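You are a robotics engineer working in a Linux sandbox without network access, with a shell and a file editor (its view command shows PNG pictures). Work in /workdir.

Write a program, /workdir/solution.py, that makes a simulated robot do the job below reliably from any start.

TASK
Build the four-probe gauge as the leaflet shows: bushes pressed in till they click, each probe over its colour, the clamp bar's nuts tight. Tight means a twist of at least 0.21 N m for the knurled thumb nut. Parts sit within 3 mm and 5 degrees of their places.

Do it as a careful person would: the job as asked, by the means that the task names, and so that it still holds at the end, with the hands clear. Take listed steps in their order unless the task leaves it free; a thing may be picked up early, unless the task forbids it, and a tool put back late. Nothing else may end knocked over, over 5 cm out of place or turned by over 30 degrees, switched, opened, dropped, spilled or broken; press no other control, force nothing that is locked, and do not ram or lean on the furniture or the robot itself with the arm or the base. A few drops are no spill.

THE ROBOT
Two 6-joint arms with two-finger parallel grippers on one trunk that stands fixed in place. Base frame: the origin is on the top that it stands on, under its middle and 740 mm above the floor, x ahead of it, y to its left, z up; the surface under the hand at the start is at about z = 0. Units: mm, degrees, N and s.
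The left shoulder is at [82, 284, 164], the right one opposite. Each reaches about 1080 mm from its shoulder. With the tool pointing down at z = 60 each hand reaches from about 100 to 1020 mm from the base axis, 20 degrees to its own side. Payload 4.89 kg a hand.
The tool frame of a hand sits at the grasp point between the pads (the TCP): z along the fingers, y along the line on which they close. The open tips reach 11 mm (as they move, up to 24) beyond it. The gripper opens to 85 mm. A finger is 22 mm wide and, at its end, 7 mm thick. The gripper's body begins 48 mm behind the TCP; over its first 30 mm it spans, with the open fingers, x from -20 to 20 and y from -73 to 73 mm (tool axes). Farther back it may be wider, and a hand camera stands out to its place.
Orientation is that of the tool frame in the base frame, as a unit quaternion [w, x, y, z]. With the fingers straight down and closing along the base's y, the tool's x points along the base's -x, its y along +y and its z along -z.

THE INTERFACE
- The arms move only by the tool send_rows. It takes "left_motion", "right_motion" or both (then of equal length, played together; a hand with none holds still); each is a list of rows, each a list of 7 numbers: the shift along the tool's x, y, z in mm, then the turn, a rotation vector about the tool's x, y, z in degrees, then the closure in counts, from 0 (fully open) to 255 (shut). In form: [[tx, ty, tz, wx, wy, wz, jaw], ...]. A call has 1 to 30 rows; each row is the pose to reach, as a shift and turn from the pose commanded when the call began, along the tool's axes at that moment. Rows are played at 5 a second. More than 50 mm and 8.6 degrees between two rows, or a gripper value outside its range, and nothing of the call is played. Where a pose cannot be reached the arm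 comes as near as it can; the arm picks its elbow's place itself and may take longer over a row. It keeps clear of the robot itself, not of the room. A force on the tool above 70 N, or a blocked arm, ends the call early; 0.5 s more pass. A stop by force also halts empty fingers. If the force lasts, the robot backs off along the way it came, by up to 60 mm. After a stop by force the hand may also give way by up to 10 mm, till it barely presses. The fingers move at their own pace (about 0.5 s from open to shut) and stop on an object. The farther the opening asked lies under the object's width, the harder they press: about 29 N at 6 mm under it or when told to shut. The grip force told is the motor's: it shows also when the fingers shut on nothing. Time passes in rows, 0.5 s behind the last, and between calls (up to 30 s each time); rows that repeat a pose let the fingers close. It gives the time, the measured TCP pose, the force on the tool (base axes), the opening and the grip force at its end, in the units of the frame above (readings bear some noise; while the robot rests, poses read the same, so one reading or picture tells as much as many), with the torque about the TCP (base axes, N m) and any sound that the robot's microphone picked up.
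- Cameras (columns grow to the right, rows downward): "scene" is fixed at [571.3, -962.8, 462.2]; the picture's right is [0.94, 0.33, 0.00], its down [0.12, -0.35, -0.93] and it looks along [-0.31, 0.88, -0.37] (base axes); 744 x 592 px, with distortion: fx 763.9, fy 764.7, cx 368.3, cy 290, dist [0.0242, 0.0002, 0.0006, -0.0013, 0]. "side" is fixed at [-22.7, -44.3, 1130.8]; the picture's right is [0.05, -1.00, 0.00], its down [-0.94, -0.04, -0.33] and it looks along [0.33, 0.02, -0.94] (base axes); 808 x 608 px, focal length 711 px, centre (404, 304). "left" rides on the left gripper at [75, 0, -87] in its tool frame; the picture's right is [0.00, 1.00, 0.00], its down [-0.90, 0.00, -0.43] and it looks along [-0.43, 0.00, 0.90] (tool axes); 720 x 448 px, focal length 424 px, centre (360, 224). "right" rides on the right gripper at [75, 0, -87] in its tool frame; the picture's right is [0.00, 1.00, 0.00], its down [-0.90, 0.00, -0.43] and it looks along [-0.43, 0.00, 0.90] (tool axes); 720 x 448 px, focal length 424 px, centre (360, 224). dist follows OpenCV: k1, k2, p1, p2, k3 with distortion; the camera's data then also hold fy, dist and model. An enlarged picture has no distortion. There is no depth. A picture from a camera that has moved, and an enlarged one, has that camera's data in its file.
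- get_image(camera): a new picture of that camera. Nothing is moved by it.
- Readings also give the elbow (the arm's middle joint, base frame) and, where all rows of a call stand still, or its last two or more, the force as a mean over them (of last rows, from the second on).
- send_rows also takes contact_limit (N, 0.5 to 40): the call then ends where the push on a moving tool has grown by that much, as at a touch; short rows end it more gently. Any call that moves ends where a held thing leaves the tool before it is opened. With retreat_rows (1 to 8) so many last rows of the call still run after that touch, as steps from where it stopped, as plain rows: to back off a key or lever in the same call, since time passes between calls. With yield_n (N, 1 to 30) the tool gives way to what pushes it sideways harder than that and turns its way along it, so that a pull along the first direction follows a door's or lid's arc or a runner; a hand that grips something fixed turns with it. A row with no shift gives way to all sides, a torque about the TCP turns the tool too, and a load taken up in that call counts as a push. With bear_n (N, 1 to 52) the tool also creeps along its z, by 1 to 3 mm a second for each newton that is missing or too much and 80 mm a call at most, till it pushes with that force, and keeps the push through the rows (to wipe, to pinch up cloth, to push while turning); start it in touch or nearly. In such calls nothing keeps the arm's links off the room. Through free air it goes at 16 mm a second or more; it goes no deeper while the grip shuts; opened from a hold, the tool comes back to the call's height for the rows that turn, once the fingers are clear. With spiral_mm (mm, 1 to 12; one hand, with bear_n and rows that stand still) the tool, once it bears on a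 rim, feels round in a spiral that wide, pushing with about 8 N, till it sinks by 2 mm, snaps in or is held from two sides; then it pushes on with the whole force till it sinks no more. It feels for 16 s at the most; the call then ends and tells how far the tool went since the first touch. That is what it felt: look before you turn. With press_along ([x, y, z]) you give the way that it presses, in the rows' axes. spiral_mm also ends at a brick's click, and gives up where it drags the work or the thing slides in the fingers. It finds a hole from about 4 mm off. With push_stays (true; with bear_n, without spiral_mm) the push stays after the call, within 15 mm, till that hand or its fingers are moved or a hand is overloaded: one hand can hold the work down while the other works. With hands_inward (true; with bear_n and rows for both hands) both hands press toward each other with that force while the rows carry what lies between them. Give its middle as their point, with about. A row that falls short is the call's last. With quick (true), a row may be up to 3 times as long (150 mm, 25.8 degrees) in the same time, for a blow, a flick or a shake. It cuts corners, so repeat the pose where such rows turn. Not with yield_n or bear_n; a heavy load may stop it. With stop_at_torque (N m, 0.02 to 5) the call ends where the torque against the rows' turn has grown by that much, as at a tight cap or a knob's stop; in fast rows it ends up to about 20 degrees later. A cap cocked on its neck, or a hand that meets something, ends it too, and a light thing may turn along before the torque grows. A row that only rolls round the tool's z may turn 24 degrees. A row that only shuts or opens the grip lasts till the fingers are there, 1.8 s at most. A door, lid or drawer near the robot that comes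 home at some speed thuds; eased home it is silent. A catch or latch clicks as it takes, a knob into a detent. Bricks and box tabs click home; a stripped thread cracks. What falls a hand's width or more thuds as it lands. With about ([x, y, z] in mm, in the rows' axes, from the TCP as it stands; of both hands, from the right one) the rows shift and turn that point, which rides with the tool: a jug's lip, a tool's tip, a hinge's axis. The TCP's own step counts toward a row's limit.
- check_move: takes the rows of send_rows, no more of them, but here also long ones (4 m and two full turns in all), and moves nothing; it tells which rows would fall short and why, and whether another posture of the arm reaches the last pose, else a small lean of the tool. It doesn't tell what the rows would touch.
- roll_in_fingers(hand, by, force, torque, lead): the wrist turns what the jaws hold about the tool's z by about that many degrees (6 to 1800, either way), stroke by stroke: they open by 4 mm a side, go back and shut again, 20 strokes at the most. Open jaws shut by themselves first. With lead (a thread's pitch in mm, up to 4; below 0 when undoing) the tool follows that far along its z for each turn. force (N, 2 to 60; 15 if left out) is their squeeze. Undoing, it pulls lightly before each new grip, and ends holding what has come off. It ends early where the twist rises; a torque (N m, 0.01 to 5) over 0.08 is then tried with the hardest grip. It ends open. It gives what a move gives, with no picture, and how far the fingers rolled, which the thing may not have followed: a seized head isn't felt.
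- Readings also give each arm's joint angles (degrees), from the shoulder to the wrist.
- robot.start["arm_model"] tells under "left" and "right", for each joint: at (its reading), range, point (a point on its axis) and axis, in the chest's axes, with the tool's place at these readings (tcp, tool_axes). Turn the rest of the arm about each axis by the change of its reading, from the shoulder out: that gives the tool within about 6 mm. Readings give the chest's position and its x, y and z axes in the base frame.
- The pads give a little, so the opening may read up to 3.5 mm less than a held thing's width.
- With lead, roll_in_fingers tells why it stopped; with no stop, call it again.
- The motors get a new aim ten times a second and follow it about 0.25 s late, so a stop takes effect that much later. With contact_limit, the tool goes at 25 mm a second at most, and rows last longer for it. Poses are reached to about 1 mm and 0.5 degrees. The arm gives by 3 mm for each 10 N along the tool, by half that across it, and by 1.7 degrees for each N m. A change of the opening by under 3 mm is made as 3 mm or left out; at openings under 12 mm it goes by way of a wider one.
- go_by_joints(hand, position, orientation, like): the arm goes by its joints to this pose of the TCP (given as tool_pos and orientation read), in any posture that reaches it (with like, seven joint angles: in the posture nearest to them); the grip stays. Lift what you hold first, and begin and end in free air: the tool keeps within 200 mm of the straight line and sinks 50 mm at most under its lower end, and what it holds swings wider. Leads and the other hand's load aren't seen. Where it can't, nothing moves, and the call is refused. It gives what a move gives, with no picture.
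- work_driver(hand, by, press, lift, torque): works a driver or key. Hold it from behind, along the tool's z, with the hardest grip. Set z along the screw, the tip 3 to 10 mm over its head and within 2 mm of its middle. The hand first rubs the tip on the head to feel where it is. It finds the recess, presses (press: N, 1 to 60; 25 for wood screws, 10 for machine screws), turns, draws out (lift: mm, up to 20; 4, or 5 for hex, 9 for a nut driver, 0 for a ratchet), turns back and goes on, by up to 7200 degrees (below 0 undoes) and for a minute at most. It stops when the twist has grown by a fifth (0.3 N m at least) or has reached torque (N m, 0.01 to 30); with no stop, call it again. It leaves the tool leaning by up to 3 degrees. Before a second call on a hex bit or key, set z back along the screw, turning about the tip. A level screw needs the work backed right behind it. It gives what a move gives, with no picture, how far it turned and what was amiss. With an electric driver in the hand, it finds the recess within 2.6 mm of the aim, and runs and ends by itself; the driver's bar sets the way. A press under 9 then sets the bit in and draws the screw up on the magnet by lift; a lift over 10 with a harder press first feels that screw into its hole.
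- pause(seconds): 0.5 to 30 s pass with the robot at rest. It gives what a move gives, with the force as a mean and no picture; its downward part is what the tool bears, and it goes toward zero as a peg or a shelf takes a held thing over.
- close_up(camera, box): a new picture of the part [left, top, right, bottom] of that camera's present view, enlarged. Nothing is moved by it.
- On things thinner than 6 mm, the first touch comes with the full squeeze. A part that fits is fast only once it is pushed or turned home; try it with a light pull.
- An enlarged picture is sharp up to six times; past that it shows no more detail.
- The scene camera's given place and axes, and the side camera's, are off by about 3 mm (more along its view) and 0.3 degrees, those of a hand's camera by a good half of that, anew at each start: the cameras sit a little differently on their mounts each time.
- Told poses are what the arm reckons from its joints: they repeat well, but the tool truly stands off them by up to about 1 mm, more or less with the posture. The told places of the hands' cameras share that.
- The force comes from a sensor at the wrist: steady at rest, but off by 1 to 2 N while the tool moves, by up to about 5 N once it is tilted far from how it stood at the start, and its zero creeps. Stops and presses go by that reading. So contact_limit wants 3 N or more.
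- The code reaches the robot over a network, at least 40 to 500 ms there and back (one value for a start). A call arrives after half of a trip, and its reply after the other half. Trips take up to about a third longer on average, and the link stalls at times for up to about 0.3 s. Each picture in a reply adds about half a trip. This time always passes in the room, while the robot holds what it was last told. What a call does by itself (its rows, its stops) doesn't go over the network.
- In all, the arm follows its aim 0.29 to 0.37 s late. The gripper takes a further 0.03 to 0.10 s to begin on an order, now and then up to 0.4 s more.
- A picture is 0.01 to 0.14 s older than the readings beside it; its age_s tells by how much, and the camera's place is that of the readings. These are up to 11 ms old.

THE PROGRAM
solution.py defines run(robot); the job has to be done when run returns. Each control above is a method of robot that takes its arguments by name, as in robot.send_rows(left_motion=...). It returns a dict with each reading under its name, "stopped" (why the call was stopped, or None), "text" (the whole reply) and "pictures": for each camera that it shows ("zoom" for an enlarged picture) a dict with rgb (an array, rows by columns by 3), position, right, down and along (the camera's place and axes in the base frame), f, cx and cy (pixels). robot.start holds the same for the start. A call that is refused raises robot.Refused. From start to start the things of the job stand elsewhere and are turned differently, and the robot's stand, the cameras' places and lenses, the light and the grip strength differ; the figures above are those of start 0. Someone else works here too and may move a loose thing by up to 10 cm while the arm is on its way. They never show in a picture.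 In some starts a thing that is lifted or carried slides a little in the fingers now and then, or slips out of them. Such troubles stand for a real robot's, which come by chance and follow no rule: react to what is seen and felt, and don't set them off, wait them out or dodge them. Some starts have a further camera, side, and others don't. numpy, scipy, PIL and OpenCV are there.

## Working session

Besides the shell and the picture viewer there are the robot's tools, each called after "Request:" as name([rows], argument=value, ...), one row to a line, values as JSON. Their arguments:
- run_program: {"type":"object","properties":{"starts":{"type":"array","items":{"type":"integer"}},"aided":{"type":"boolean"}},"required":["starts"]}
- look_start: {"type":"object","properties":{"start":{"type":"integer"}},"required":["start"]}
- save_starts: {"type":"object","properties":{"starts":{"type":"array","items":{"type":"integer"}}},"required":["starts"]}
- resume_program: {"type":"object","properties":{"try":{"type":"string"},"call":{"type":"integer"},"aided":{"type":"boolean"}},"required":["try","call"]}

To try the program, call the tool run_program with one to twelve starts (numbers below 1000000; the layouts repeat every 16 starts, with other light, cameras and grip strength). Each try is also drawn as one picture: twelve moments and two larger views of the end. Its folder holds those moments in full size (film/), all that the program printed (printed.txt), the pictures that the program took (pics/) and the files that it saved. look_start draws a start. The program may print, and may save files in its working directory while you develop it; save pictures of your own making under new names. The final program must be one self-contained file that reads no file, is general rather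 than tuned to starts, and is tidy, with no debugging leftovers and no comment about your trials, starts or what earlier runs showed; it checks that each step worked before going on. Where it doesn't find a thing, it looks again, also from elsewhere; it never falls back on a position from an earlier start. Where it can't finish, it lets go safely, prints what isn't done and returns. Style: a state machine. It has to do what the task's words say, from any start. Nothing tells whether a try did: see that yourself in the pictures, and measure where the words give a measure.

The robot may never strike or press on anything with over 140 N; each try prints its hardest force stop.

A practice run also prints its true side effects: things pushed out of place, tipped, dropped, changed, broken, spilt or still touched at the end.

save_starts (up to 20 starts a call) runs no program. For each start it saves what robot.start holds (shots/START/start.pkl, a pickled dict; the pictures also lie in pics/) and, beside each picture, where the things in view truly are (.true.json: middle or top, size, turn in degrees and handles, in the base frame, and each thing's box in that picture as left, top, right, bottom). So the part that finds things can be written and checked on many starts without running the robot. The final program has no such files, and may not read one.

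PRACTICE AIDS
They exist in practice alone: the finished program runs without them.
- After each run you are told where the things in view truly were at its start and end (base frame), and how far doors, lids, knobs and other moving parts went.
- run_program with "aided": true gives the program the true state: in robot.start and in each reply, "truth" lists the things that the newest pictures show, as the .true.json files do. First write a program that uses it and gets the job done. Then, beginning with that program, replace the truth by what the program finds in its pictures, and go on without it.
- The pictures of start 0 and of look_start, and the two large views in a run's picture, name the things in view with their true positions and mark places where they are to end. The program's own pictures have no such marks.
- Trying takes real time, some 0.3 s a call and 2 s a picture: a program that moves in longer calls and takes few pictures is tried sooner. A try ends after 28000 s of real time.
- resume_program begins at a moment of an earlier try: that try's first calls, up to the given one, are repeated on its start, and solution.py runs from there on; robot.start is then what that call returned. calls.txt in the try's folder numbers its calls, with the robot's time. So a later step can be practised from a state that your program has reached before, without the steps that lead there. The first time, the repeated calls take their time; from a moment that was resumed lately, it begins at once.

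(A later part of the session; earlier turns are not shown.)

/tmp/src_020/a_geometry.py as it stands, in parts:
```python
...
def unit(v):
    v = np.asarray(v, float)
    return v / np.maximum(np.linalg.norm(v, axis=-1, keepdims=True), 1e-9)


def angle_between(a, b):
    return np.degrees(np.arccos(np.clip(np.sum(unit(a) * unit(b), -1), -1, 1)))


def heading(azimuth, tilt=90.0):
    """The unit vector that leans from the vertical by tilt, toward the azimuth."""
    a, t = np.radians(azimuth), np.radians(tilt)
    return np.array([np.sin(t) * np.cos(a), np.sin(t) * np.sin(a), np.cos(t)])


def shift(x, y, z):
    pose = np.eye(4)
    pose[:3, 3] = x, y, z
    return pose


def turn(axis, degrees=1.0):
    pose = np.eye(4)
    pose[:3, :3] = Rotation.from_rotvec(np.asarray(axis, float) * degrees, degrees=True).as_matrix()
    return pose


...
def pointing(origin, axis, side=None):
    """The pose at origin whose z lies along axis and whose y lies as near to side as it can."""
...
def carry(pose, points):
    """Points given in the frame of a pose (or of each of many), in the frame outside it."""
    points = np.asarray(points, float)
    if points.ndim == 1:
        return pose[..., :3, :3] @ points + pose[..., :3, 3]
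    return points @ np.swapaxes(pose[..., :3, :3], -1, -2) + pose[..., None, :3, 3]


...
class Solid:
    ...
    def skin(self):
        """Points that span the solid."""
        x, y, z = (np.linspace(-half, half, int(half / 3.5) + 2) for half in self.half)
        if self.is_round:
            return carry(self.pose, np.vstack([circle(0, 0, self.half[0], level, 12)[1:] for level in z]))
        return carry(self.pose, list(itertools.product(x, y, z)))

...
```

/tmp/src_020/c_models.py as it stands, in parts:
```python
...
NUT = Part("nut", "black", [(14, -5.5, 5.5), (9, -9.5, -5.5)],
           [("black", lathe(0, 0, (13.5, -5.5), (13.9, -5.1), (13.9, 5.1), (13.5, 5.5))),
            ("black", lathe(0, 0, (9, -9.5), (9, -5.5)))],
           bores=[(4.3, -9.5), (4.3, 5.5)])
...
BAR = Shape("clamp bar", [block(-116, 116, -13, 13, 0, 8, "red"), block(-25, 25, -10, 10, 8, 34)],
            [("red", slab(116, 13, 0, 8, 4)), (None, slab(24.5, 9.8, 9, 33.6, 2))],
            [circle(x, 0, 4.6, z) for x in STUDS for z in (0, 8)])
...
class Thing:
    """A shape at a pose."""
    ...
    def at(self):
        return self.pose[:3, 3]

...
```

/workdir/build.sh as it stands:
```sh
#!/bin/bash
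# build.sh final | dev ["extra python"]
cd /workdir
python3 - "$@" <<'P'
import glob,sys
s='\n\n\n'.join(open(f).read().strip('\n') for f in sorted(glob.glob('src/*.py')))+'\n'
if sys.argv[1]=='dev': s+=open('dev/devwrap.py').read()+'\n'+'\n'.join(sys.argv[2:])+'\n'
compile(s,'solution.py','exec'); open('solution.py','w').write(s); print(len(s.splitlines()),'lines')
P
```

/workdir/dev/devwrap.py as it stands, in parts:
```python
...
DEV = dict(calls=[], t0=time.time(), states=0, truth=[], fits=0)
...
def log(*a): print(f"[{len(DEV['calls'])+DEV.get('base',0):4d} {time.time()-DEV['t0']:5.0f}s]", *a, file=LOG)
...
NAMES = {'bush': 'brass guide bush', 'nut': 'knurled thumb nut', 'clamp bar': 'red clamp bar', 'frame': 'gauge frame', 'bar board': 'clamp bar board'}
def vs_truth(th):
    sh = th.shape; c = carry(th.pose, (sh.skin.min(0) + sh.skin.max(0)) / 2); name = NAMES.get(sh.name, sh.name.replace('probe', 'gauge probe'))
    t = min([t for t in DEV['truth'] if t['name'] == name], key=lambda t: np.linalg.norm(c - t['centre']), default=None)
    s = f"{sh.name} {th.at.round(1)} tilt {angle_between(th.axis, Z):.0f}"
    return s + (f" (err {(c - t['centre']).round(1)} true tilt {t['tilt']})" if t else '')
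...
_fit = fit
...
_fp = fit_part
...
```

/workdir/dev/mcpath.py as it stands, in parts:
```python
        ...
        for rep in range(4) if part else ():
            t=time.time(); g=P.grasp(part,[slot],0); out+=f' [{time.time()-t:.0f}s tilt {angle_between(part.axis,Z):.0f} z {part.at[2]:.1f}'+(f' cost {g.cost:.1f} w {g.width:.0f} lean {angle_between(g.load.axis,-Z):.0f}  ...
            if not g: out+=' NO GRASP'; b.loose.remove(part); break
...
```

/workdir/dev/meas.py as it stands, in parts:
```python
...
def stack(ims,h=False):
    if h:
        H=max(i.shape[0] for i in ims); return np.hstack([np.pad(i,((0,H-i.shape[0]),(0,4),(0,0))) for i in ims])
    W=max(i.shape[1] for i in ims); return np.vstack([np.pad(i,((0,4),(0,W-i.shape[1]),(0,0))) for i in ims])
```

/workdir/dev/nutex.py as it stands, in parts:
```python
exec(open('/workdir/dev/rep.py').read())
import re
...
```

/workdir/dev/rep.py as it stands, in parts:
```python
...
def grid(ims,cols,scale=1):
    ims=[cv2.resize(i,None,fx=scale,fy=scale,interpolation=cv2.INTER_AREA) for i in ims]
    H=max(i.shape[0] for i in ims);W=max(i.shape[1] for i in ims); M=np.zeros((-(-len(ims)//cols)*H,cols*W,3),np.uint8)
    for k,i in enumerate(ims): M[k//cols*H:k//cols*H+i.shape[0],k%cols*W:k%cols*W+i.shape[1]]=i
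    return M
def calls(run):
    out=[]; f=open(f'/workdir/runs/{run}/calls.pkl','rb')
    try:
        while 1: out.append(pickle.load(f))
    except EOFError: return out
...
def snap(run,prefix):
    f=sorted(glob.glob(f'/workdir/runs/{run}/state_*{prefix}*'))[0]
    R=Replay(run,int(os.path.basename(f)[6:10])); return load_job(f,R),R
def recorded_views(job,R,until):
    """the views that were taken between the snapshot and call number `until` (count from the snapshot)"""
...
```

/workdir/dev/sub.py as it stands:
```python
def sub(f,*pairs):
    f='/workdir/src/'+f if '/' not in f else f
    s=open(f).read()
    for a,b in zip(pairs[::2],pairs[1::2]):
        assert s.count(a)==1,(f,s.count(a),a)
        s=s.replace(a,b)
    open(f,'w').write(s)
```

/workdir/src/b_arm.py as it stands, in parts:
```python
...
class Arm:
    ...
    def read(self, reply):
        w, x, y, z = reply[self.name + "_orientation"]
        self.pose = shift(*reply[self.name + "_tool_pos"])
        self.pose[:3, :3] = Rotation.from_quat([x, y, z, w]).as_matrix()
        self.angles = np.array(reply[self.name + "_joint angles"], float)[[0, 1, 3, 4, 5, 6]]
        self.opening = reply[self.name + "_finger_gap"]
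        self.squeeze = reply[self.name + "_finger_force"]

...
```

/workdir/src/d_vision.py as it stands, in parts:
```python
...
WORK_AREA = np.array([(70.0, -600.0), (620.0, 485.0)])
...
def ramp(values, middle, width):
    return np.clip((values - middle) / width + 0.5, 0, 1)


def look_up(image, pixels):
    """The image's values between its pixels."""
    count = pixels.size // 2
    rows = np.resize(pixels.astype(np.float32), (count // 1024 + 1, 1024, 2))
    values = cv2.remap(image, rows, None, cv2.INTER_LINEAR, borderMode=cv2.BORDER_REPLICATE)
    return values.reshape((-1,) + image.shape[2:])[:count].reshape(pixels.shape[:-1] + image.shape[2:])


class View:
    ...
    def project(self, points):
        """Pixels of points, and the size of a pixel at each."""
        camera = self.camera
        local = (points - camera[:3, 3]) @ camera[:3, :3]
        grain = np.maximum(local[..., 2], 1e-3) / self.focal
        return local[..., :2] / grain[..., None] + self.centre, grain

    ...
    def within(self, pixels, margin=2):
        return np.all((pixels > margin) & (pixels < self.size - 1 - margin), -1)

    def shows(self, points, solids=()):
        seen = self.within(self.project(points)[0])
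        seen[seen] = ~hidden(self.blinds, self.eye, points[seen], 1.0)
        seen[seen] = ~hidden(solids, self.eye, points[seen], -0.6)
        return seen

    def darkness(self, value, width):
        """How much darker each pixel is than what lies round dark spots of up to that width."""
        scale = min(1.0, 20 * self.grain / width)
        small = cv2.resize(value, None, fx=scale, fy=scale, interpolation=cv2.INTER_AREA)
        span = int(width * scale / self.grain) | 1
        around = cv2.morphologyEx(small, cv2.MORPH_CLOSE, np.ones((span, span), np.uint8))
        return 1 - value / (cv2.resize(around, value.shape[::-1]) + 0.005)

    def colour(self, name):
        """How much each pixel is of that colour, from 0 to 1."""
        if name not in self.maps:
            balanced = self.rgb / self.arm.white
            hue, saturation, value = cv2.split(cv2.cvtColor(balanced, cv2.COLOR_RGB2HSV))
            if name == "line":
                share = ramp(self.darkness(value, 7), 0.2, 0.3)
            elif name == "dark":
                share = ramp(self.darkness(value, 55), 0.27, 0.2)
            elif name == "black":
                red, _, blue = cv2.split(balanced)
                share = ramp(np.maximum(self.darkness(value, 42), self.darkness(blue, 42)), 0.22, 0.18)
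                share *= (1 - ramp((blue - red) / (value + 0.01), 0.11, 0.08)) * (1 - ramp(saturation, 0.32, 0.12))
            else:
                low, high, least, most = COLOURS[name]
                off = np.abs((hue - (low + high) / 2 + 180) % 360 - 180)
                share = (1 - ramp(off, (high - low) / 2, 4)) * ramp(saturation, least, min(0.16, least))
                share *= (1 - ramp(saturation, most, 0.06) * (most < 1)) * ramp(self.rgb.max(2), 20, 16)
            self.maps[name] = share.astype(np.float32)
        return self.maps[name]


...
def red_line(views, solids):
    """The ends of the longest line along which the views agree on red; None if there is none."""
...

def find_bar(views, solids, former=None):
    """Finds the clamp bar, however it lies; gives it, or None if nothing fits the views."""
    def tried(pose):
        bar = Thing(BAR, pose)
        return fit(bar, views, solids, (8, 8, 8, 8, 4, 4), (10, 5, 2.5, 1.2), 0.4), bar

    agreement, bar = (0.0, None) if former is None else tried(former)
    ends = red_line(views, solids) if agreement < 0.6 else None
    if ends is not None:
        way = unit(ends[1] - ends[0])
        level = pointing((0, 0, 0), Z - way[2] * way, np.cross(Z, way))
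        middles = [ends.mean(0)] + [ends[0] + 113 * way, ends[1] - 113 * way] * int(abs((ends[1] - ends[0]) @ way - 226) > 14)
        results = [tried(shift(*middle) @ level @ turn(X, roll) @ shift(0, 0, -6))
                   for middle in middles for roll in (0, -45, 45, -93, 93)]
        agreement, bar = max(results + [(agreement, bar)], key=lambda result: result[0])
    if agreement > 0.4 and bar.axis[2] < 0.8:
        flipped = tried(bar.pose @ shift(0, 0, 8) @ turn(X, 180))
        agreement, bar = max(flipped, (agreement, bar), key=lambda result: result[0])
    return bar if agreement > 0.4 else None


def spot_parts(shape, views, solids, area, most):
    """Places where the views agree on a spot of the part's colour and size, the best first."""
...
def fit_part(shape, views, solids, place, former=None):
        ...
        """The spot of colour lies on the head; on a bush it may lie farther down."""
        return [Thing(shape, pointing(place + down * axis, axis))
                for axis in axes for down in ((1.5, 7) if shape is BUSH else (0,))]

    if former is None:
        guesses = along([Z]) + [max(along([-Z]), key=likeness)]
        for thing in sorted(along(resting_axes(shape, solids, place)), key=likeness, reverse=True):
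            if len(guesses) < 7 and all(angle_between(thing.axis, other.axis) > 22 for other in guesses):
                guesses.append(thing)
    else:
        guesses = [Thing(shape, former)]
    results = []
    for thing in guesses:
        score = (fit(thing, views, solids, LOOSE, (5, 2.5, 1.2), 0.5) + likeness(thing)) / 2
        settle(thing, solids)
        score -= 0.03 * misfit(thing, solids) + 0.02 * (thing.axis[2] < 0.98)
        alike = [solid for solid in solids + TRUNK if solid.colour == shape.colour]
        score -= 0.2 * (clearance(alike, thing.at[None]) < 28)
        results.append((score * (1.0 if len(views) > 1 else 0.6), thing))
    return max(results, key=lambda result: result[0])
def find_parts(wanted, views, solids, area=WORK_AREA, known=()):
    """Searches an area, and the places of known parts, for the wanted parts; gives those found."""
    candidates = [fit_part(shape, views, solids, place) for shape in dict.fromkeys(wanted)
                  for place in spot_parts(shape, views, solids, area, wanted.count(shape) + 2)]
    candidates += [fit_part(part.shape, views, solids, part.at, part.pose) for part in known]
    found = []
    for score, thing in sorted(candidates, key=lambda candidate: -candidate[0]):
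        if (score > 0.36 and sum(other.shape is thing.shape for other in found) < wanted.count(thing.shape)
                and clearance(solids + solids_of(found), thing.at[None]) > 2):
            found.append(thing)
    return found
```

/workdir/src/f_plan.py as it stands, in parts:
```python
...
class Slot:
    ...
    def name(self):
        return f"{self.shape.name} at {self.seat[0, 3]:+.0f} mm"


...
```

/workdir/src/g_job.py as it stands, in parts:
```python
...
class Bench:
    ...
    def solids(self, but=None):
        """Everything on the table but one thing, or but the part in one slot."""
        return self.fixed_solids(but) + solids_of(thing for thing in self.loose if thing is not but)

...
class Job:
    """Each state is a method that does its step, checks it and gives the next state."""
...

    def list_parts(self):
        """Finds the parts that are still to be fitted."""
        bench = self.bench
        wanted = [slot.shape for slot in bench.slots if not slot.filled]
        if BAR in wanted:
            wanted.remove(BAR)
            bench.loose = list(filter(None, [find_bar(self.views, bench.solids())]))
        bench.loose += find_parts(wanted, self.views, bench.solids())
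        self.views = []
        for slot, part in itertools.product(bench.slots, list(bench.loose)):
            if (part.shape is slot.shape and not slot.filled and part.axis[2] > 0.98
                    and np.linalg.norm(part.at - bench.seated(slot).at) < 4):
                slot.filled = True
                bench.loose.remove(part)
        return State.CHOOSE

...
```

View /tmp/a.png

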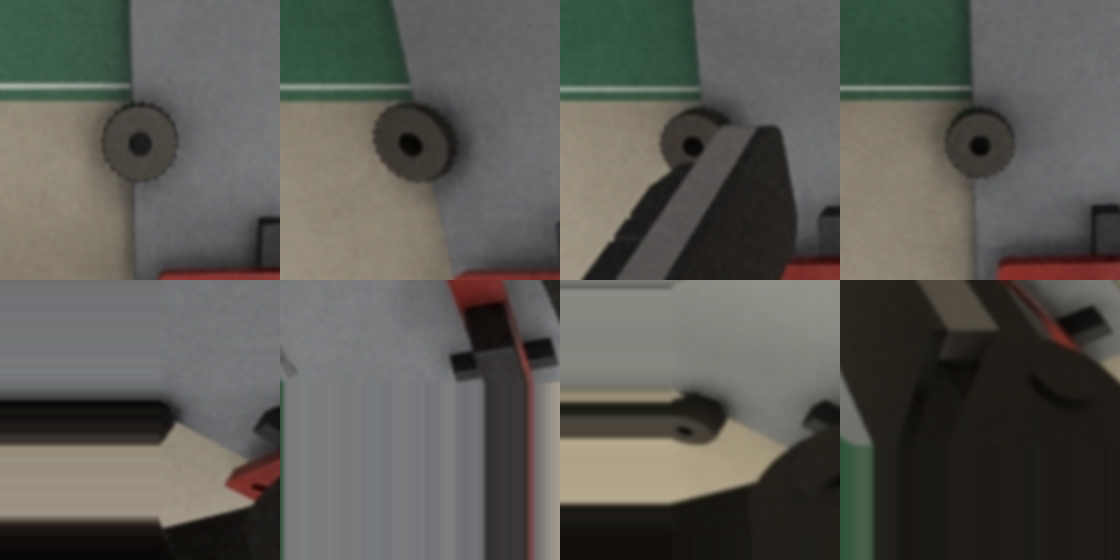

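```bash
cd /workdir && export OMP_NUM_THREADS=1 OPENBLAS_NUM_THREADS=1 && python3 - <<'E'
exec(open('/workdir/dev/rep.py').read())
ims=[]
runs=['022_start0','022_start33','020_start2','020_start3','022_start4','015_start5','015_start6','022_start39','022_start40','022_start41','022_start42','016_start11','020_start12','020_start13','020_start14','022_start47']
for run in runs:
    job,R=snap(run,'list_parts'); xs=np.arange(700,60,-2.5); ys=np.arange(520,-720,-2.5)
    P=np.stack(np.meshgrid(xs,ys,[0.],indexing='ij'),-1)[:,:,0]; acc=np.zeros(P.shape); best=np.full(P.shape[:2],1e9)
    for v in job.views[:12]:
        px,g=v.project(P); s=v.shows(P); d=np.linalg.norm(P-v.eye,axis=-1); m=s&(d<best); acc[m]=(look_up(v.rgb,px)/v.arm.white*190)[m]; best[m]=d[m]
    im=np.ascontiguousarray(np.clip(acc,0,255).astype(np.uint8)[...,::-1]); cv2.putText(im,run,(3,14),0,0.5,(0,0,255)); ims.append(im)
cv2.imwrite('/tmp/a.png',grid(ims,4,0.85))
E
```

```text
(no output)
```

View /tmp/a.png

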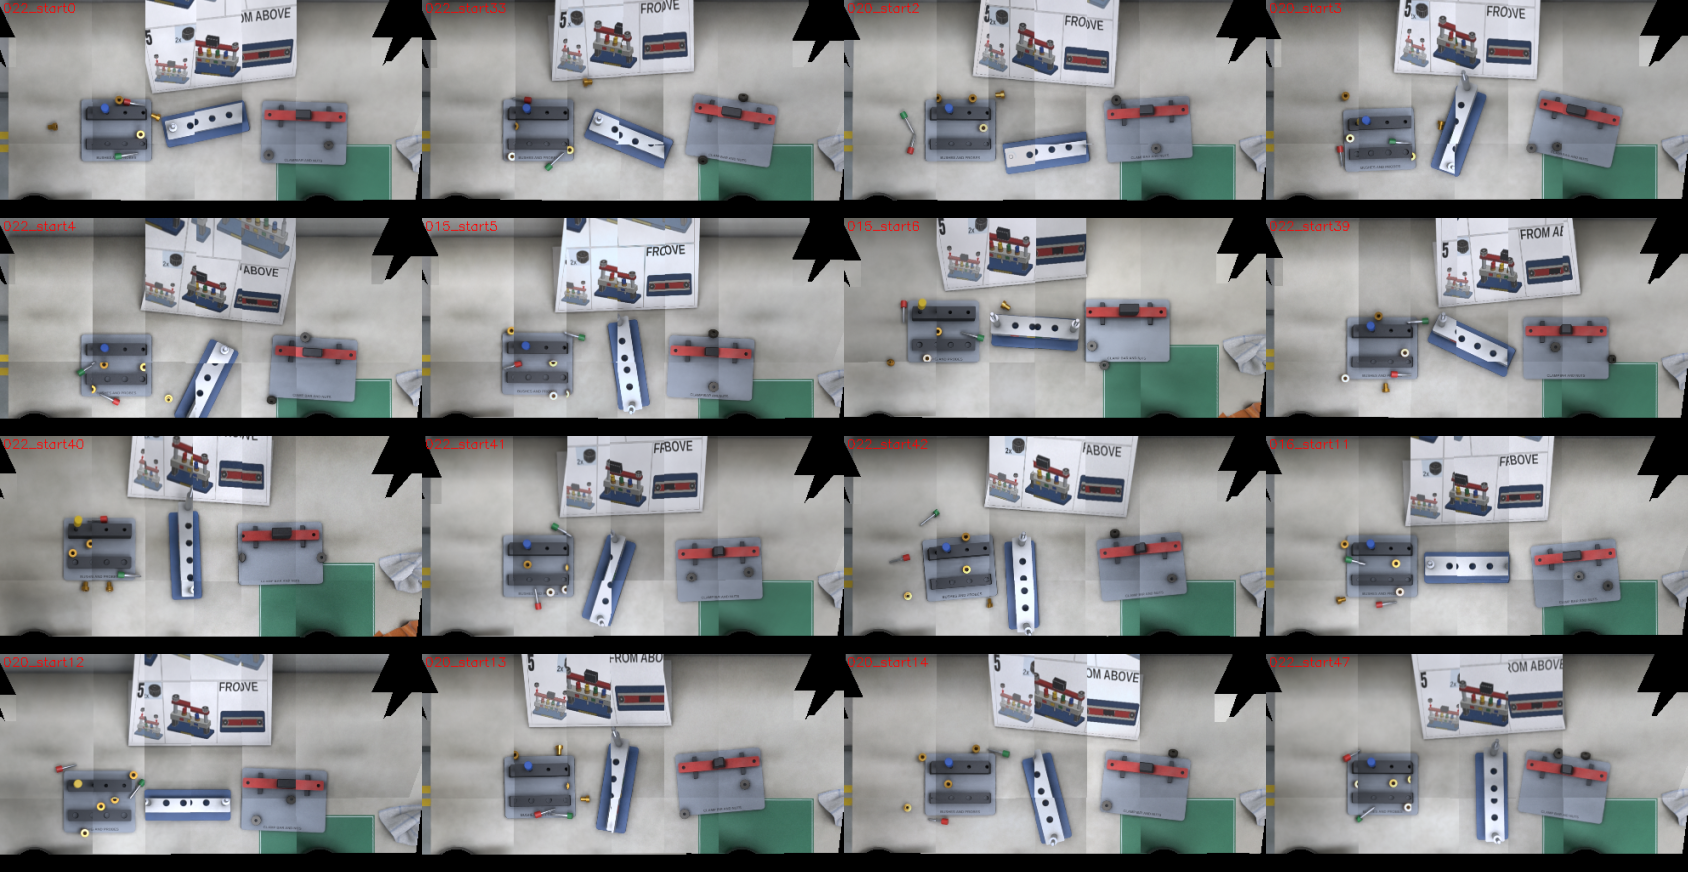

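```bash
cd /workdir && export OMP_NUM_THREADS=1 OPENBLAS_NUM_THREADS=1 && cat > dev/nutex.py <<'E'
exec(open('/workdir/dev/rep.py').read())
import re
fit=_fit; S=[]
def fit_part(*a):
    r=_fp(*a); S.append(r); return r
def show(found):
    o=[]
    for q,th in S:
        if th is None or q<0.25: continue
        c=carry(th.pose,(0,0,-2)); t=min([t for t in DEV['truth'] if 'nut' in t['name']],key=lambda t:np.linalg.norm(c-t['centre'])); d=np.linalg.norm(c-t['centre'])
        o.append(f'[{q:.2f}]' if d>20 else f'{q:.2f}'+(f"!({d:.0f},{angle_between(th.axis,Z)-t['tilt']:.0f})" if d>3 or abs(angle_between(th.axis,Z)-t['tilt'])>8 else ''))
    S.clear(); return ' '.join(o)
for run in sys.argv[1:]:
    L=open(f'/workdir/runs/{run}/log.txt').read().splitlines(); out=run[4:]+':'; first=True
    for k,l in enumerate(L):
        m=re.match(r'\[ *(\d+).*STATE (examine nut|list_parts)',l)
        if not m: continue
        n=int(m[1])
        if n>560: break
        if m[2]=='list_parts':
            job,R=snap(run,f'{n:04d}_list_parts'); wanted=[s.shape for s in job.bench.slots if not s.filled and s.shape is NUT]
            bar=find_bar(job.views,job.bench.solids()) if not job.bench.slots[8].filled else None
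            out+=' | S '+show(find_parts(wanted,job.views,job.bench.solids()+(bar.solids if bar else []))); continue
        n2=next(int(re.match(r'\[ *(\d+)',x)[1]) for x in L[k+1:] if 'STATE' in x)
        job,R=snap(run,f'{n:04d}_examine'); views=recorded_views(job,R,n2-n); part=job.part
        out+=' | E '+show(find_parts([NUT],views,job.bench.solids(part),part.at[:2]+[[-40],[40]]))
    print(out,flush=True)
E
t(){ (python3 dev/nutex.py 022_start0 022_start4 022_start39 022_start40 022_start41 015_start6 015_start5 > /tmp/n1.txt 2>&1 & python3 dev/nutex.py 022_start42 022_start47 022_start33 020_start14 020_start13 020_start3 020_start2 > /tmp/n2.txt 2>&1; wait); cat /tmp/n1.txt /tmp/n2.txt | cut -c1-200; }
t; python3 - <<'E'
exec(open('/workdir/dev/sub.py').read())
sub('d_vision.py',
"""                share = ramp(np.maximum(self.darkness(value, 42), self.darkness(blue, 42)), 0.22, 0.18)
""","""                share = ramp(np.maximum(self.darkness(value * (1 + saturation), 42), self.darkness(blue, 42)), 0.22, 0.18)
""")
E
echo; t
```

```text
start0: | S 0.86 0.70 | S 0.71 0.79 | S 0.71 0.77 | E 0.83 | E 0.79
start4: | S 0.88 0.69!(1,8) | E 0.80 | E 0.77 | E 0.83
start39: | S 0.81 0.73 | E 0.78 | E 0.78
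start40: | S 0.91 0.31!(7,94) | E 0.79 | E 0.84
start41: | S 0.89 0.67 | E 0.81 | S 0.83 0.52!(1,22) | E 0.80 | E 0.73
start6: | S 0.79 0.78 | S 0.89 0.79 | E 0.82 | S 0.91 0.79 | E 0.68 | S 0.91
start5: | S 0.88 0.79 | E 0.82 | E 0.78
start42: | S 0.74 0.81 | E 0.78 | E 0.78
start47: | S 0.83 0.51!(4,0) | S 0.78 0.69 | S 0.80 0.69 | E 0.73 | E 0.70
start33: | S 0.75 0.90 [0.39] | E 0.70 | E 0.85 | E 0.59
start14: | S 0.89 0.81 | S 0.80 0.87 [0.38] | E 0.84 | E 0.78
start13: | S 0.92 0.86 | E 0.76 | E 0.85
start3: | S 0.88 0.93 | S 0.83 0.83 | E 0.82 | E 0.84
start2: | S 0.71 0.63 | E 0.78 | E 0.79

start0: | S 0.70 0.88 | S 0.71 0.79 | S 0.71 0.77 | E 0.82 | E 0.79
start4: | S 0.86 0.72!(1,9) | E 0.79 | E 0.77 | E 0.83
start39: | S 0.83 0.81 | E 0.77 | E 0.78
start40: | S 0.91 0.43!(7,67) | E 0.78 | E 0.83
start41: | S 0.90 0.69 | E 0.81 | S 0.86 0.83 [0.27] | E 0.80 | E 0.72
start6: | S 0.80 0.80 | S 0.90 0.81 | E 0.82 | S 0.91 0.81 | E 0.68 | S 0.91
start5: | S 0.84 0.88 | E 0.87 | E 0.78
start42: | S 0.75 0.81 | E 0.80 | E 0.77
start47: | S 0.82 0.52!(4,0) | S 0.79 0.69 | S 0.78 0.69 | E 0.78 | E 0.75
start33: | S 0.74 0.90 [0.39] | E 0.71 | E 0.85 | E 0.72
start14: | S 0.89 0.78 [0.37] | S 0.80 0.88 [0.43] | E 0.84 | E 0.78
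start13: | S 0.91 0.85 | E 0.77 | E 0.84
start3: | S 0.87 0.90 | S 0.84 0.84 | E 0.81 | E 0.84
start2: | S 0.73 0.64 | E 0.77 | E 0.78
```

```bash
cd /workdir && export OMP_NUM_THREADS=1 OPENBLAS_NUM_THREADS=1 && python3 - <<'E'
exec(open('/workdir/dev/rep.py').read())
job,R=snap('022_start40','0048_list_parts')
bar=find_bar(job.views,job.bench.solids()); S=job.bench.solids()+bar.solids
ims=[];ms=[]
for v in job.views:
    p=np.array([340,-425,18.]); px=v.project(p)[0]
    if v.within(px[None],0)[0]:
        for L,I in ((ims,v.rgb),(ms,np.repeat(v.colour('black')[...,None],3,2)*255)):
            im=cv2.getRectSubPix(I.astype(np.float32),(140,140),tuple(px)).astype(np.uint8)[...,::-1]; L.append(cv2.resize(im,None,fx=2,fy=2))
        print(v.shows(p[None],S),px,v.grain,v.project(p)[1])
cv2.imwrite('/tmp/a.png',grid(ims+ms,len(ims)))
print(spot_parts(NUT,job.views,S,WORK_AREA,4))
print(_fp(NUT,job.views,S,np.array([340,-425,18.]))[0])
E
```

```text
[ True] [364.45  99.16] 0.8803136430999429 0.7362620901649327
[ True] [148.7   99.49] 0.880575174188208 0.7365164075489156
[False] [165.58 295.66] 0.8209272786569716 0.8044048649360187
[ True] [365.04 296.13] 0.8209311007029232 0.8048616079517327
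[False] [ 14.45 390.62] 0.6832914096727877 1.0215423814280187
[False] [602.64 434.67] 0.6853538157945365 1.148398460715604
[array([ 342.18, -192.33,   16.  ]), array([ 337.76, -433.06,   10.  ]), array([547.89, -41.25, 106.  ]), array([ 520.45, -186.34,   68.  ])]
0.8326802784528949
```

View /tmp/a.png

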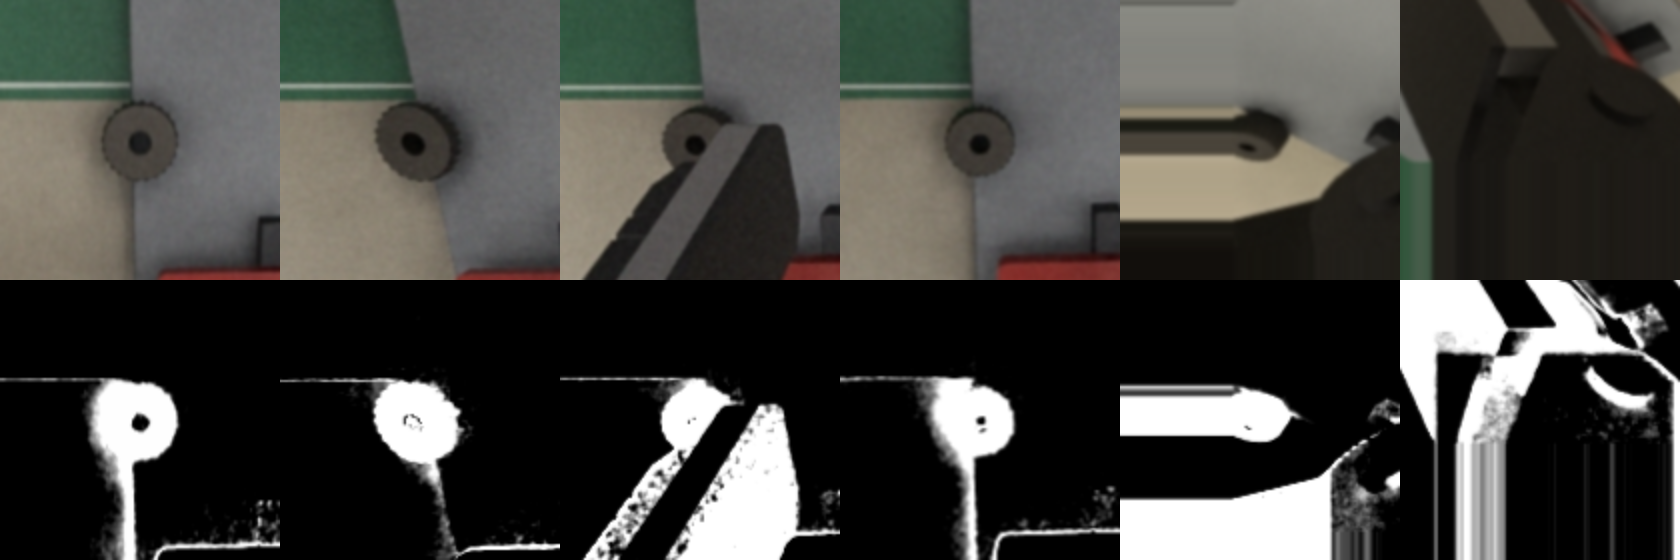

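```bash
cd /workdir && export OMP_NUM_THREADS=1 OPENBLAS_NUM_THREADS=1 && t(){ (python3 dev/nutex.py 022_start0 022_start4 022_start39 022_start40 022_start41 015_start6 015_start5 > /tmp/n1.txt 2>&1 & python3 dev/nutex.py 022_start42 022_start47 022_start33 020_start14 020_start13 020_start3 020_start2 > /tmp/n2.txt 2>&1; wait); cat /tmp/n1.txt /tmp/n2.txt | cut -c1-200; }
sed -i 's/self.darkness(blue, 42)), 0.22, 0.18)/self.darkness(blue, 42)), 0.29, 0.2)/' src/d_vision.py; t; python3 - <<'E'
exec(open('/workdir/dev/sub.py').read())
sub('d_vision.py',
"""                guesses.append(thing)
    else:""","""                guesses.append(thing)
        # A nut's shadow is dark as well, so the spot may lie beside it.
        guesses += [Thing(NUT, shift(*place + 8 * heading(azimuth, 70))) for azimuth in range(0, 360, 90) if shape is NUT]
    else:""")
E
echo; t
```

```text
start0: | S 0.86 0.71 | S 0.72 0.79 | S 0.71 0.76 | E 0.82 | E 0.79
start4: | S 0.86 0.65 | E 0.81 | E 0.78 | E 0.84
start39: | S 0.81 0.76 | E 0.77 | E 0.70
start40: | S 0.91 0.79 | E 0.78 | E 0.84
start41: | S 0.90 0.66 | E 0.81 | S 0.83 0.53!(1,22) | E 0.80 | E 0.72
start6: | S 0.79 0.79 | S 0.89 0.81 | E 0.82 | S 0.91 0.81 | E 0.68 | S 0.90
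start5: | S 0.88 0.79 | E 0.81 | E 0.78
start42: | S 0.75 0.80 | E 0.79 | E 0.80
start47: | S 0.82 0.53!(4,1) [0.28] | S 0.76 0.70 | S 0.79 0.68 | E 0.73 | E 0.40!(4,121)
start33: | S 0.76 0.89 [0.30] | E 0.70 | E 0.87 | E 0.58
start14: | S 0.87 0.81 | S 0.80 0.86 [0.37] | E 0.84 | E 0.72
start13: | S 0.91 0.86 | E 0.75 | E 0.83
start3: | S 0.87 0.93 | S 0.83 0.83 | E 0.81 | E 0.85
start2: | S 0.70 0.64 | E 0.78 | E 0.77

start0: | S 0.86 0.71 | S 0.72 0.79 | S 0.71 0.76 | E 0.82 | E 0.79
start4: | S 0.87 0.71 | E 0.81 | E 0.78 | E 0.84
start39: | S 0.81 0.76 | E 0.77 | E 0.70
start40: | S 0.91 0.79 | E 0.78 | E 0.84
start41: | S 0.90 0.66 | E 0.81 | S 0.83 0.79 | E 0.80 | E 0.72
start6: | S 0.79 0.79 | S 0.89 0.81 | E 0.82 | S 0.91 0.81 | E 0.68 | S 0.90
start5: | S 0.88 0.79 | E 0.81 | E 0.78
start42: | S 0.75 0.81 | E 0.79 | E 0.80
start47: | S 0.82 0.53!(4,1) [0.28] | S 0.76 0.70 | S 0.79 0.68 | E 0.73 | E 0.43!(7,-40)
start33: | S 0.76 0.89 [0.30] | E 0.70 | E 0.87 | E 0.58
start14: | S 0.87 0.81 | S 0.80 0.86 [0.37] | E 0.84 | E 0.72
start13: | S 0.91 0.86 | E 0.75 | E 0.83
start3: | S 0.87 0.93 | S 0.83 0.83 | E 0.81 | E 0.85
start2: | S 0.70 0.64 | E 0.78 | E 0.77
```

```bash
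cd /workdir && export OMP_NUM_THREADS=1 OPENBLAS_NUM_THREADS=1 && t(){ (python3 dev/nutex.py 022_start0 022_start4 022_start39 022_start40 022_start41 015_start6 015_start5 > /tmp/n1.txt 2>&1 & python3 dev/nutex.py 022_start42 022_start47 022_start33 020_start14 020_start13 020_start3 020_start2 > /tmp/n2.txt 2>&1; wait); cat /tmp/n1.txt /tmp/n2.txt | cut -c1-200; }
sed -i 's/self.darkness(blue, 42)), 0.29, 0.2)/self.darkness(blue, 42)), 0.23, 0.2)/' src/d_vision.py; t; python3 - <<'E'
exec(open('/workdir/dev/rep.py').read())
ims=[];ms=[]
for run,n in (('022_start47',549),('022_start33',499)):
    job,R=snap(run,f'{n:04d}_examine'); views=recorded_views(job,R,7)[:3]
    for v in views:
        px=v.project(job.part.at)[0]
        for L,I in ((ims,v.rgb),(ms,np.repeat(v.colour('black')[...,None],3,2)*255)):
            L.append(cv2.getRectSubPix(I.astype(np.float32),(260,260),tuple(px)).astype(np.uint8)[...,::-1])
cv2.imwrite('/tmp/a.png',grid(ims+ms,len(ims)))
E
```

```text
start0: | S 0.71 0.86 | S 0.72 0.79 | S 0.71 0.77 | E 0.83 | E 0.80
start4: | S 0.87 0.75 | E 0.79 | E 0.76 | E 0.84
start39: | S 0.82 0.81 | E 0.77 | E 0.78
start40: | S 0.91 0.76 | E 0.78 | E 0.83
start41: | S 0.90 0.68 | E 0.81 | S 0.85 0.81 [0.26] | E 0.80 | E 0.72
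start6: | S 0.80 0.80 | S 0.90 0.82 | E 0.82 | S 0.91 0.81 | E 0.67 | S 0.91
start5: | S 0.83 0.88 | E 0.86 | E 0.78
start42: | S 0.75 0.81 | E 0.79 | E 0.78
start47: | S 0.83 0.52!(4,0) | S 0.79 0.69 | S 0.79 0.69 | E 0.77 | E 0.75
start33: | S 0.74 0.90 [0.28] | E 0.64 | E 0.85 | E 0.72
start14: | S 0.89 0.72!(3,115) [0.33] | S 0.80 0.87 [0.42] | E 0.85 | E 0.74
start13: | S 0.90 0.86 | E 0.75 | E 0.84
start3: | S 0.88 0.89 | S 0.84 0.84 | E 0.81 | E 0.84
start2: | S 0.72 0.68 [0.28] | E 0.78 | E 0.78
```

View /tmp/a.png

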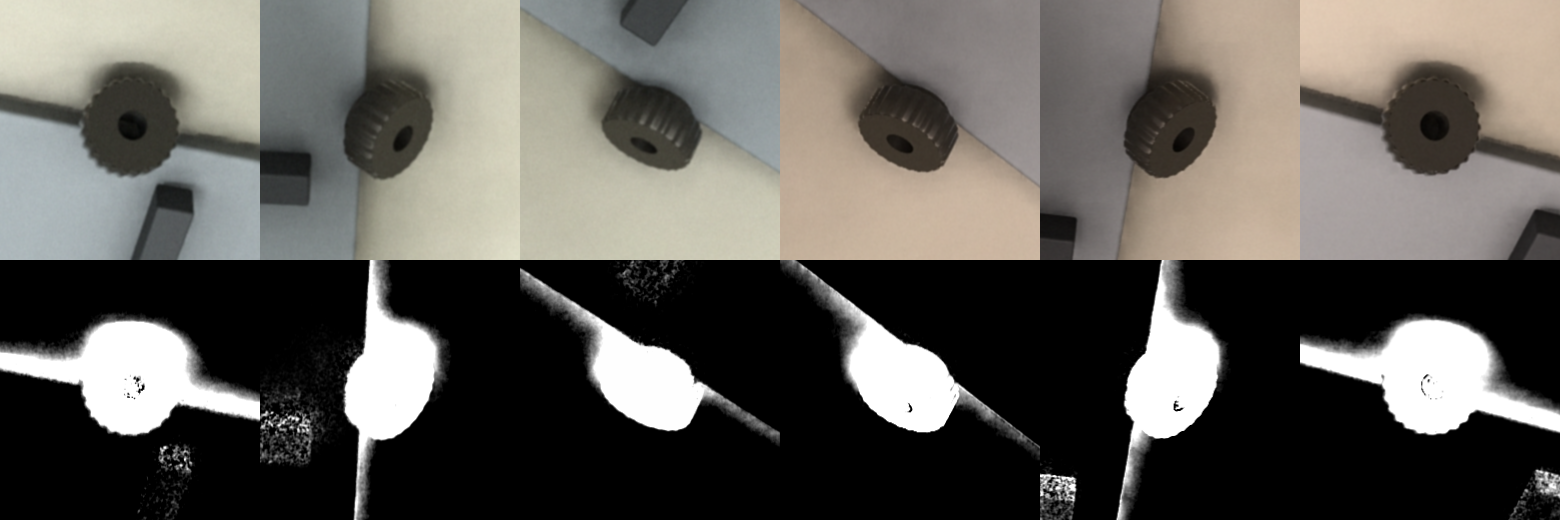

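```bash
cd /workdir && export OMP_NUM_THREADS=1 OPENBLAS_NUM_THREADS=1 && python3 - <<'E'
exec(open('/workdir/dev/sub.py').read())
sub('d_vision.py',
"""    candidates += [fit_part(part.shape, views, solids, part.at, part.pose) for part in known]
""","""    candidates += [fit_part(part.shape, views, solids, part.at) for score, part in candidates if 0.3 < score < 0.72]
    candidates += [fit_part(part.shape, views, solids, part.at, part.pose) for part in known]
""")
E
t(){ (python3 dev/nutex.py 022_start0 022_start4 022_start39 022_start40 022_start41 015_start6 015_start5 > /tmp/n1.txt 2>&1 & python3 dev/nutex.py 022_start42 022_start47 022_start33 020_start14 020_start13 020_start3 020_start2 > /tmp/n2.txt 2>&1; wait); cat /tmp/n1.txt /tmp/n2.txt | cut -c1-200; }; t
cat > dev/surv.py <<'E'
"""all recorded surveys once more with the present vision"""
exec(open('/workdir/dev/rep.py').read())
fit=_fit; fit_part=_fp
for run in sys.argv[1:]:
    for f in sorted(glob.glob(f'/workdir/runs/{run}/state_*list_parts*'))[:2]:
        job,R=snap(run,os.path.basename(f)[6:-4]); n=sum(not s.filled for s in job.bench.slots); t=time.time(); Job.list_parts.__closure__[0].cell_contents(job); out=''
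        for th in job.bench.loose:
            sh=th.shape; c=carry(th.pose,(sh.skin.min(0)+sh.skin.max(0))/2); name=NAMES.get(sh.name,sh.name.replace('probe','gauge probe'))
            T={}
            for _,_,r in R.calls[max(0,R.n-50):R.n]:
                for x in r.get('truth') or []: T[x['name'],tuple(x['centre'])]=x
            x=min([x for x in T.values() if x['name']==name],key=lambda x:np.linalg.norm(c-x['centre']),default=None)
            if x is None: out+=f' {sh.name}?'; continue
            d=np.linalg.norm(c-x['centre']); a=angle_between(th.axis,Z)-x['tilt']
            if d>4 or abs(a)>10: out+=f' {sh.name}({d:.0f},{a:.0f})'
        print(run,os.path.basename(f)[6:10],f'{len(job.bench.loose)}/{n}',out,f'{time.time()-t:.0f}s',flush=True)
E
(python3 dev/surv.py 022_start0 022_start4 022_start39 022_start40 022_start41 015_start6 015_start5 > /tmp/n1.txt 2>&1 & python3 dev/surv.py 022_start42 022_start47 022_start33 020_start14 020_start13 020_start3 020_start2 020_start12 016_start11 > /tmp/n2.txt 2>&1; wait); cat /tmp/n1.txt /tmp/n2.txt | cut -c1-200
```

```text
start0: | S 0.71 0.86 0.82 | S 0.72 0.79 0.81 | S 0.71 0.77 0.83 | E 0.83 | E 0.80
start4: | S 0.87 0.75 | E 0.79 | E 0.76 | E 0.84
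start39: | S 0.82 0.81 | E 0.77 | E 0.78
start40: | S 0.91 0.76 | E 0.78 | E 0.83
start41: | S 0.90 0.68 0.68 | E 0.81 | S 0.85 0.81 [0.26] | E 0.80 | E 0.72
start6: | S 0.80 0.80 | S 0.90 0.82 | E 0.82 | S 0.91 0.81 | E 0.67 0.68 | S 0.91
start5: | S 0.83 0.88 | E 0.86 | E 0.78
start42: | S 0.75 0.81 | E 0.79 | E 0.78
start47: | S 0.83 0.52!(4,0) 0.67 | S 0.79 0.69 0.67 | S 0.79 0.69 0.68 | E 0.77 | E 0.75
start33: | S 0.74 0.90 [0.28] | E 0.64 0.70 | E 0.85 | E 0.72 0.77
start14: | S 0.89 0.72!(3,115) [0.33] 0.76 [0.38] | S 0.80 0.87 [0.42] [0.47] | E 0.85 | E 0.74
start13: | S 0.90 0.86 | E 0.75 | E 0.84
start3: | S 0.88 0.89 | S 0.84 0.84 | E 0.81 | E 0.84
start2: | S 0.72 0.68 [0.28] 0.75 | E 0.78 | E 0.78
Still running in the background as job /tmp/bash_jobs.1000/114d051d0660 (pid 8202).
```

```bash
cat /tmp/n1.txt /tmp/n2.txt | cut -c1-200
```

```text
022_start0 0047 11/11  44s
022_start0 0210 8/8  28s
022_start4 0048 11/11  41s
022_start39 0047 11/11  44s
022_start40 0048 11/11  red probe(25,41) 44s
022_start41 0048 11/11  clamp bar(6,83) 43s
022_start41 0447 2/2  6s
015_start6 0046 11/11  red probe(5,-5) 40s
015_start6 0323 5/5  21s
015_start5 0047 11/11  48s
022_start42 0050 11/11  45s
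022_start47 0046 11/11  47s
022_start47 0171 9/9  37s
022_start33 0047 11/11  47s
020_start14 0048 11/11  44s
020_start14 0084 11/11  34s
020_start13 0046 11/11  38s
020_start3 0048 11/11  38s
020_start3 0083 11/11  32s
020_start2 0046 11/11  39s
020_start12 0047 11/11  red probe(4,-0) 57s
020_start12 0403 2/2  6s
016_start11 0046 11/11  nut(1,174) 34s
```

```bash
cd /workdir && export OMP_NUM_THREADS=1 OPENBLAS_NUM_THREADS=1 && cat > /tmp/c4.py <<'E'
exec(open('/workdir/dev/rep.py').read())
import re
S=[]
def fit(th,*a,**k):
    q=_fit(th,*a,**k); S.append(f'{q:.2f}/{angle_between(th.axis,Z):.0f}/{th.at[2]:.0f}'); return q
for run in sys.argv[1:]:
    job,R=snap(run,'list_parts'); S.clear(); bar=find_bar(job.views,job.bench.solids()); print(run,'S',' '.join(S))
    L=open(f'/workdir/runs/{run}/log.txt').read()
    n=int(re.search(r'\[ *(\d+).*STATE examine clamp',L)[1]); job,R=snap(run,f'{n:04d}_examine'); views=recorded_views(job,R,7)[:3]; S.clear()
    find_bar(views,job.bench.solids(job.part),job.part.pose); a=list(S); S.clear(); find_bar(views,job.bench.solids(job.part)); print('     E',' '.join(a),'|',' '.join(S),flush=True)
E
(python3 /tmp/c4.py 022_start41 022_start0 022_start4 022_start39 > /tmp/n1.txt 2>&1 & python3 /tmp/c4.py 022_start40 022_start42 022_start47 022_start33 > /tmp/n2.txt 2>&1; wait); cat /tmp/n1.txt /tmp/n2.txt | cut -c1-220
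```

```text
022_start41 S 0.37/11/35 0.30/45/37 0.36/21/29 0.19/65/38 0.42/83/36 0.41/100/34
     E 0.35/82/32 0.89/0/20 0.66/14/20 0.61/19/19 0.25/95/30 0.38/117/33 | 0.89/0/20 0.66/14/20 0.61/19/19 0.25/95/30 0.38/117/33
022_start0 S 0.86/0/20 0.86/0/20 0.71/11/19 0.30/116/40 0.21/84/29
     E 0.89/0/20 | 0.88/0/20 0.69/7/19 0.72/7/20 0.35/122/34 0.21/100/29
022_start4 S 0.61/3/21 0.39/37/28 0.39/22/26 0.34/47/29 0.32/126/36
     E 0.81/0/20 | 0.81/0/20 0.82/2/20 0.59/19/20 0.41/103/33 0.43/126/36
022_start39 S 0.84/0/20 0.65/16/20 0.85/0/20 0.21/75/23 0.31/113/32
     E 0.94/1/20 | 0.93/1/20 0.63/16/20 0.89/0/20 0.21/99/30 0.25/108/29
022_start40 S 0.90/0/20 0.59/25/20 0.90/0/20 0.28/67/29 0.39/120/33
     E 0.89/1/20 | 0.89/1/20 0.64/13/19 0.89/1/20 0.31/111/32 0.28/114/32
022_start42 S 0.86/1/20 0.71/4/20 0.54/26/20 0.34/115/34 0.23/71/27
     E 0.87/0/20 | 0.87/0/20 0.64/11/19 0.86/0/20 0.24/105/30 0.37/117/32
022_start47 S 0.82/1/20 0.49/29/20 0.68/5/19 0.16/82/23 0.30/93/29
     E 0.85/0/19 | 0.83/0/19 0.64/10/19 0.84/1/19 0.24/107/30 0.38/115/32
022_start33 S 0.88/0/20 0.60/24/20 0.87/0/20 0.38/53/21 0.33/112/30
     E 0.92/0/20 | 0.92/0/20 0.71/10/19 0.91/1/20 0.30/110/31 0.30/114/32
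```

```bash
cd /workdir && export OMP_NUM_THREADS=1 OPENBLAS_NUM_THREADS=1 && python3 - <<'E'
exec(open('/workdir/dev/rep.py').read())
for run in ('022_start41','022_start4','022_start47','022_start0'):
    job,R=snap(run,'list_parts'); S=job.bench.solids(); ends=red_line(job.views,S); print(run,ends,np.linalg.norm(ends[1]-ends[0]),[ (t['centre'],t.get('turn')) for c in R.calls[:R.n] for t in c[2].get('truth') or [] if t['name']=='red clamp bar'][-1])
    way = unit(ends[1] - ends[0]); level = pointing((0, 0, 0), Z - way[2] * way, np.cross(Z, way))
    for dz in (-6,-12,-18,-24):
        bar=Thing(BAR,shift(*ends.mean(0))@level@shift(0,0,dz)); print(dz,round(_fit(bar,job.views,S,(8, 8, 8, 8, 4, 4), (10, 5, 2.5, 1.2), 0.4),2),bar.at,angle_between(bar.axis,Z).round())
E
```

```text
022_start41 [[ 346.19 -448.85   54.1 ]
 [ 347.01 -236.91   24.44]] 214.00815195356134 ([353.0, -351.0, 37.0], None)
-6 0.37 [ 349.03 -342.55   35.43] 11.0
-12 0.39 [ 350.57 -346.27   30.68] 10.0
-18 0.38 [ 353.32 -345.06   20.49] 9.0
-24 0.12 [ 348.55 -346.94   15.05] 9.0
022_start4 [[ 295.13 -501.53   46.31]
 [ 310.16 -289.36   22.6 ]] 214.01248330974343 ([304.0, -403.0, 37.0], None)
-6 0.61 [ 304.23 -401.71   21.16] 3.0
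-12 0.58 [ 304.51 -400.4    19.86] 2.0
-18 0.46 [ 304.73 -398.56   18.74] 4.0
-24 0.32 [ 304.45 -395.23   17.79] 8.0
022_start47 [[ 333.19 -473.36   24.85]
 [ 368.79 -249.87   26.54]] 226.31709495859425 ([354.0, -362.0, 37.0], None)
-6 0.82 [ 353.47 -362.99   19.76] 1.0
-12 0.83 [ 353.47 -362.99   19.74] 1.0
-18 0.47 [ 354.65 -362.36   14.77] 4.0
-24 0.16 [ 350.59 -361.48    4.06] 1.0
022_start0 [[ 358.03 -260.64   24.37]
 [ 348.69 -481.28   35.06]] 221.0985934500504 ([355.0, -374.0, 37.0], None)
-6 0.86 [ 354.69 -374.51   19.64] 0.0
-12 0.86 [ 354.68 -374.51   19.64] 0.0
-18 0.57 [ 355.95 -374.27   16.14] 2.0
-24 0.41 [ 356.37 -374.17   12.93] 10.0
```

```bash
cd /workdir && export OMP_NUM_THREADS=1 OPENBLAS_NUM_THREADS=1 && python3 - <<'E'
exec(open('/workdir/dev/sub.py').read())
sub('d_vision.py',
"""    if ends is not None:
        way = unit(ends[1] - ends[0])
        level = pointing((0, 0, 0), Z - way[2] * way, np.cross(Z, way))
        middles = [ends.mean(0)] + [ends[0] + 113 * way, ends[1] - 113 * way] * int(abs((ends[1] - ends[0]) @ way - 226) > 14)
        results = [tried(shift(*middle) @ level @ turn(X, roll) @ shift(0, 0, -6))
                   for middle in middles for roll in (0, -45, 45, -93, 93)]
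        agreement, bar = max(results + [(agreement, bar)], key=lambda result: result[0])
""","""    if ends is not None:
        # The line's slope is unsure, so a level one is tried as well.
        level = np.minimum(ends, (np.inf, np.inf, ends[:, 2].min()))
        results = map(tried, bar_guesses(*ends, (0, -45, 45, -93, 93)) + bar_guesses(*level, (0,)))
        agreement, bar = max([*results, (agreement, bar)], key=lambda result: result[0])
""",
"""def find_bar(views""","""def bar_guesses(a, b, rolls):
    \"\"\"Poses of the clamp bar along a line from a to b, which may be only a part of it.\"\"\"
    way = unit(b - a)
    flat = pointing((0, 0, 0), Z - way[2] * way, np.cross(Z, way))
    middles = [(a + b) / 2] + [a + 113 * way, b - 113 * way] * int(abs((b - a) @ way - 226) > 10)
    return [shift(*middle) @ flat @ turn(X, roll) @ shift(0, 0, -6) for middle in middles for roll in rolls]


def find_bar(views""")
E
python3 /tmp/c4.py 022_start41 022_start4 | cut -c1-250; ./build.sh dev "RESUME='/workdir/runs/022_start41/state_0488_examine.pkl'"
```

```text
022_start41 S 0.37/11/35 0.30/45/37 0.36/21/29 0.19/65/38 0.42/83/36 0.35/7/28 0.29/46/28 0.34/20/25 0.19/64/29 0.32/83/34 0.88/0/20 0.50/22/28 0.66/7/20 0.23/72/35 0.30/111/38 0.43/14/20 0.38/15/19 0.87/0/20
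     E 0.35/82/32 0.89/0/20 0.66/14/20 0.61/19/19 0.25/95/30 0.38/117/33 0.90/0/20 | 0.89/0/20 0.66/14/20 0.61/19/19 0.25/95/30 0.38/117/33 0.90/0/20
022_start4 S 0.61/3/21 0.39/37/28 0.39/22/26 0.34/47/29 0.32/126/36 0.39/6/25 0.36/38/25 0.37/20/24 0.35/47/25 0.27/127/33 0.89/0/20 0.80/7/20 0.88/1/20 0.25/60/27 0.40/135/32 0.50/1/21 0.43/2/20 0.89/0/20
     E 0.81/0/20 | 0.81/0/20 0.82/2/20 0.59/19/20 0.41/103/33 0.43/126/36 0.81/0/20
2193 lines
```

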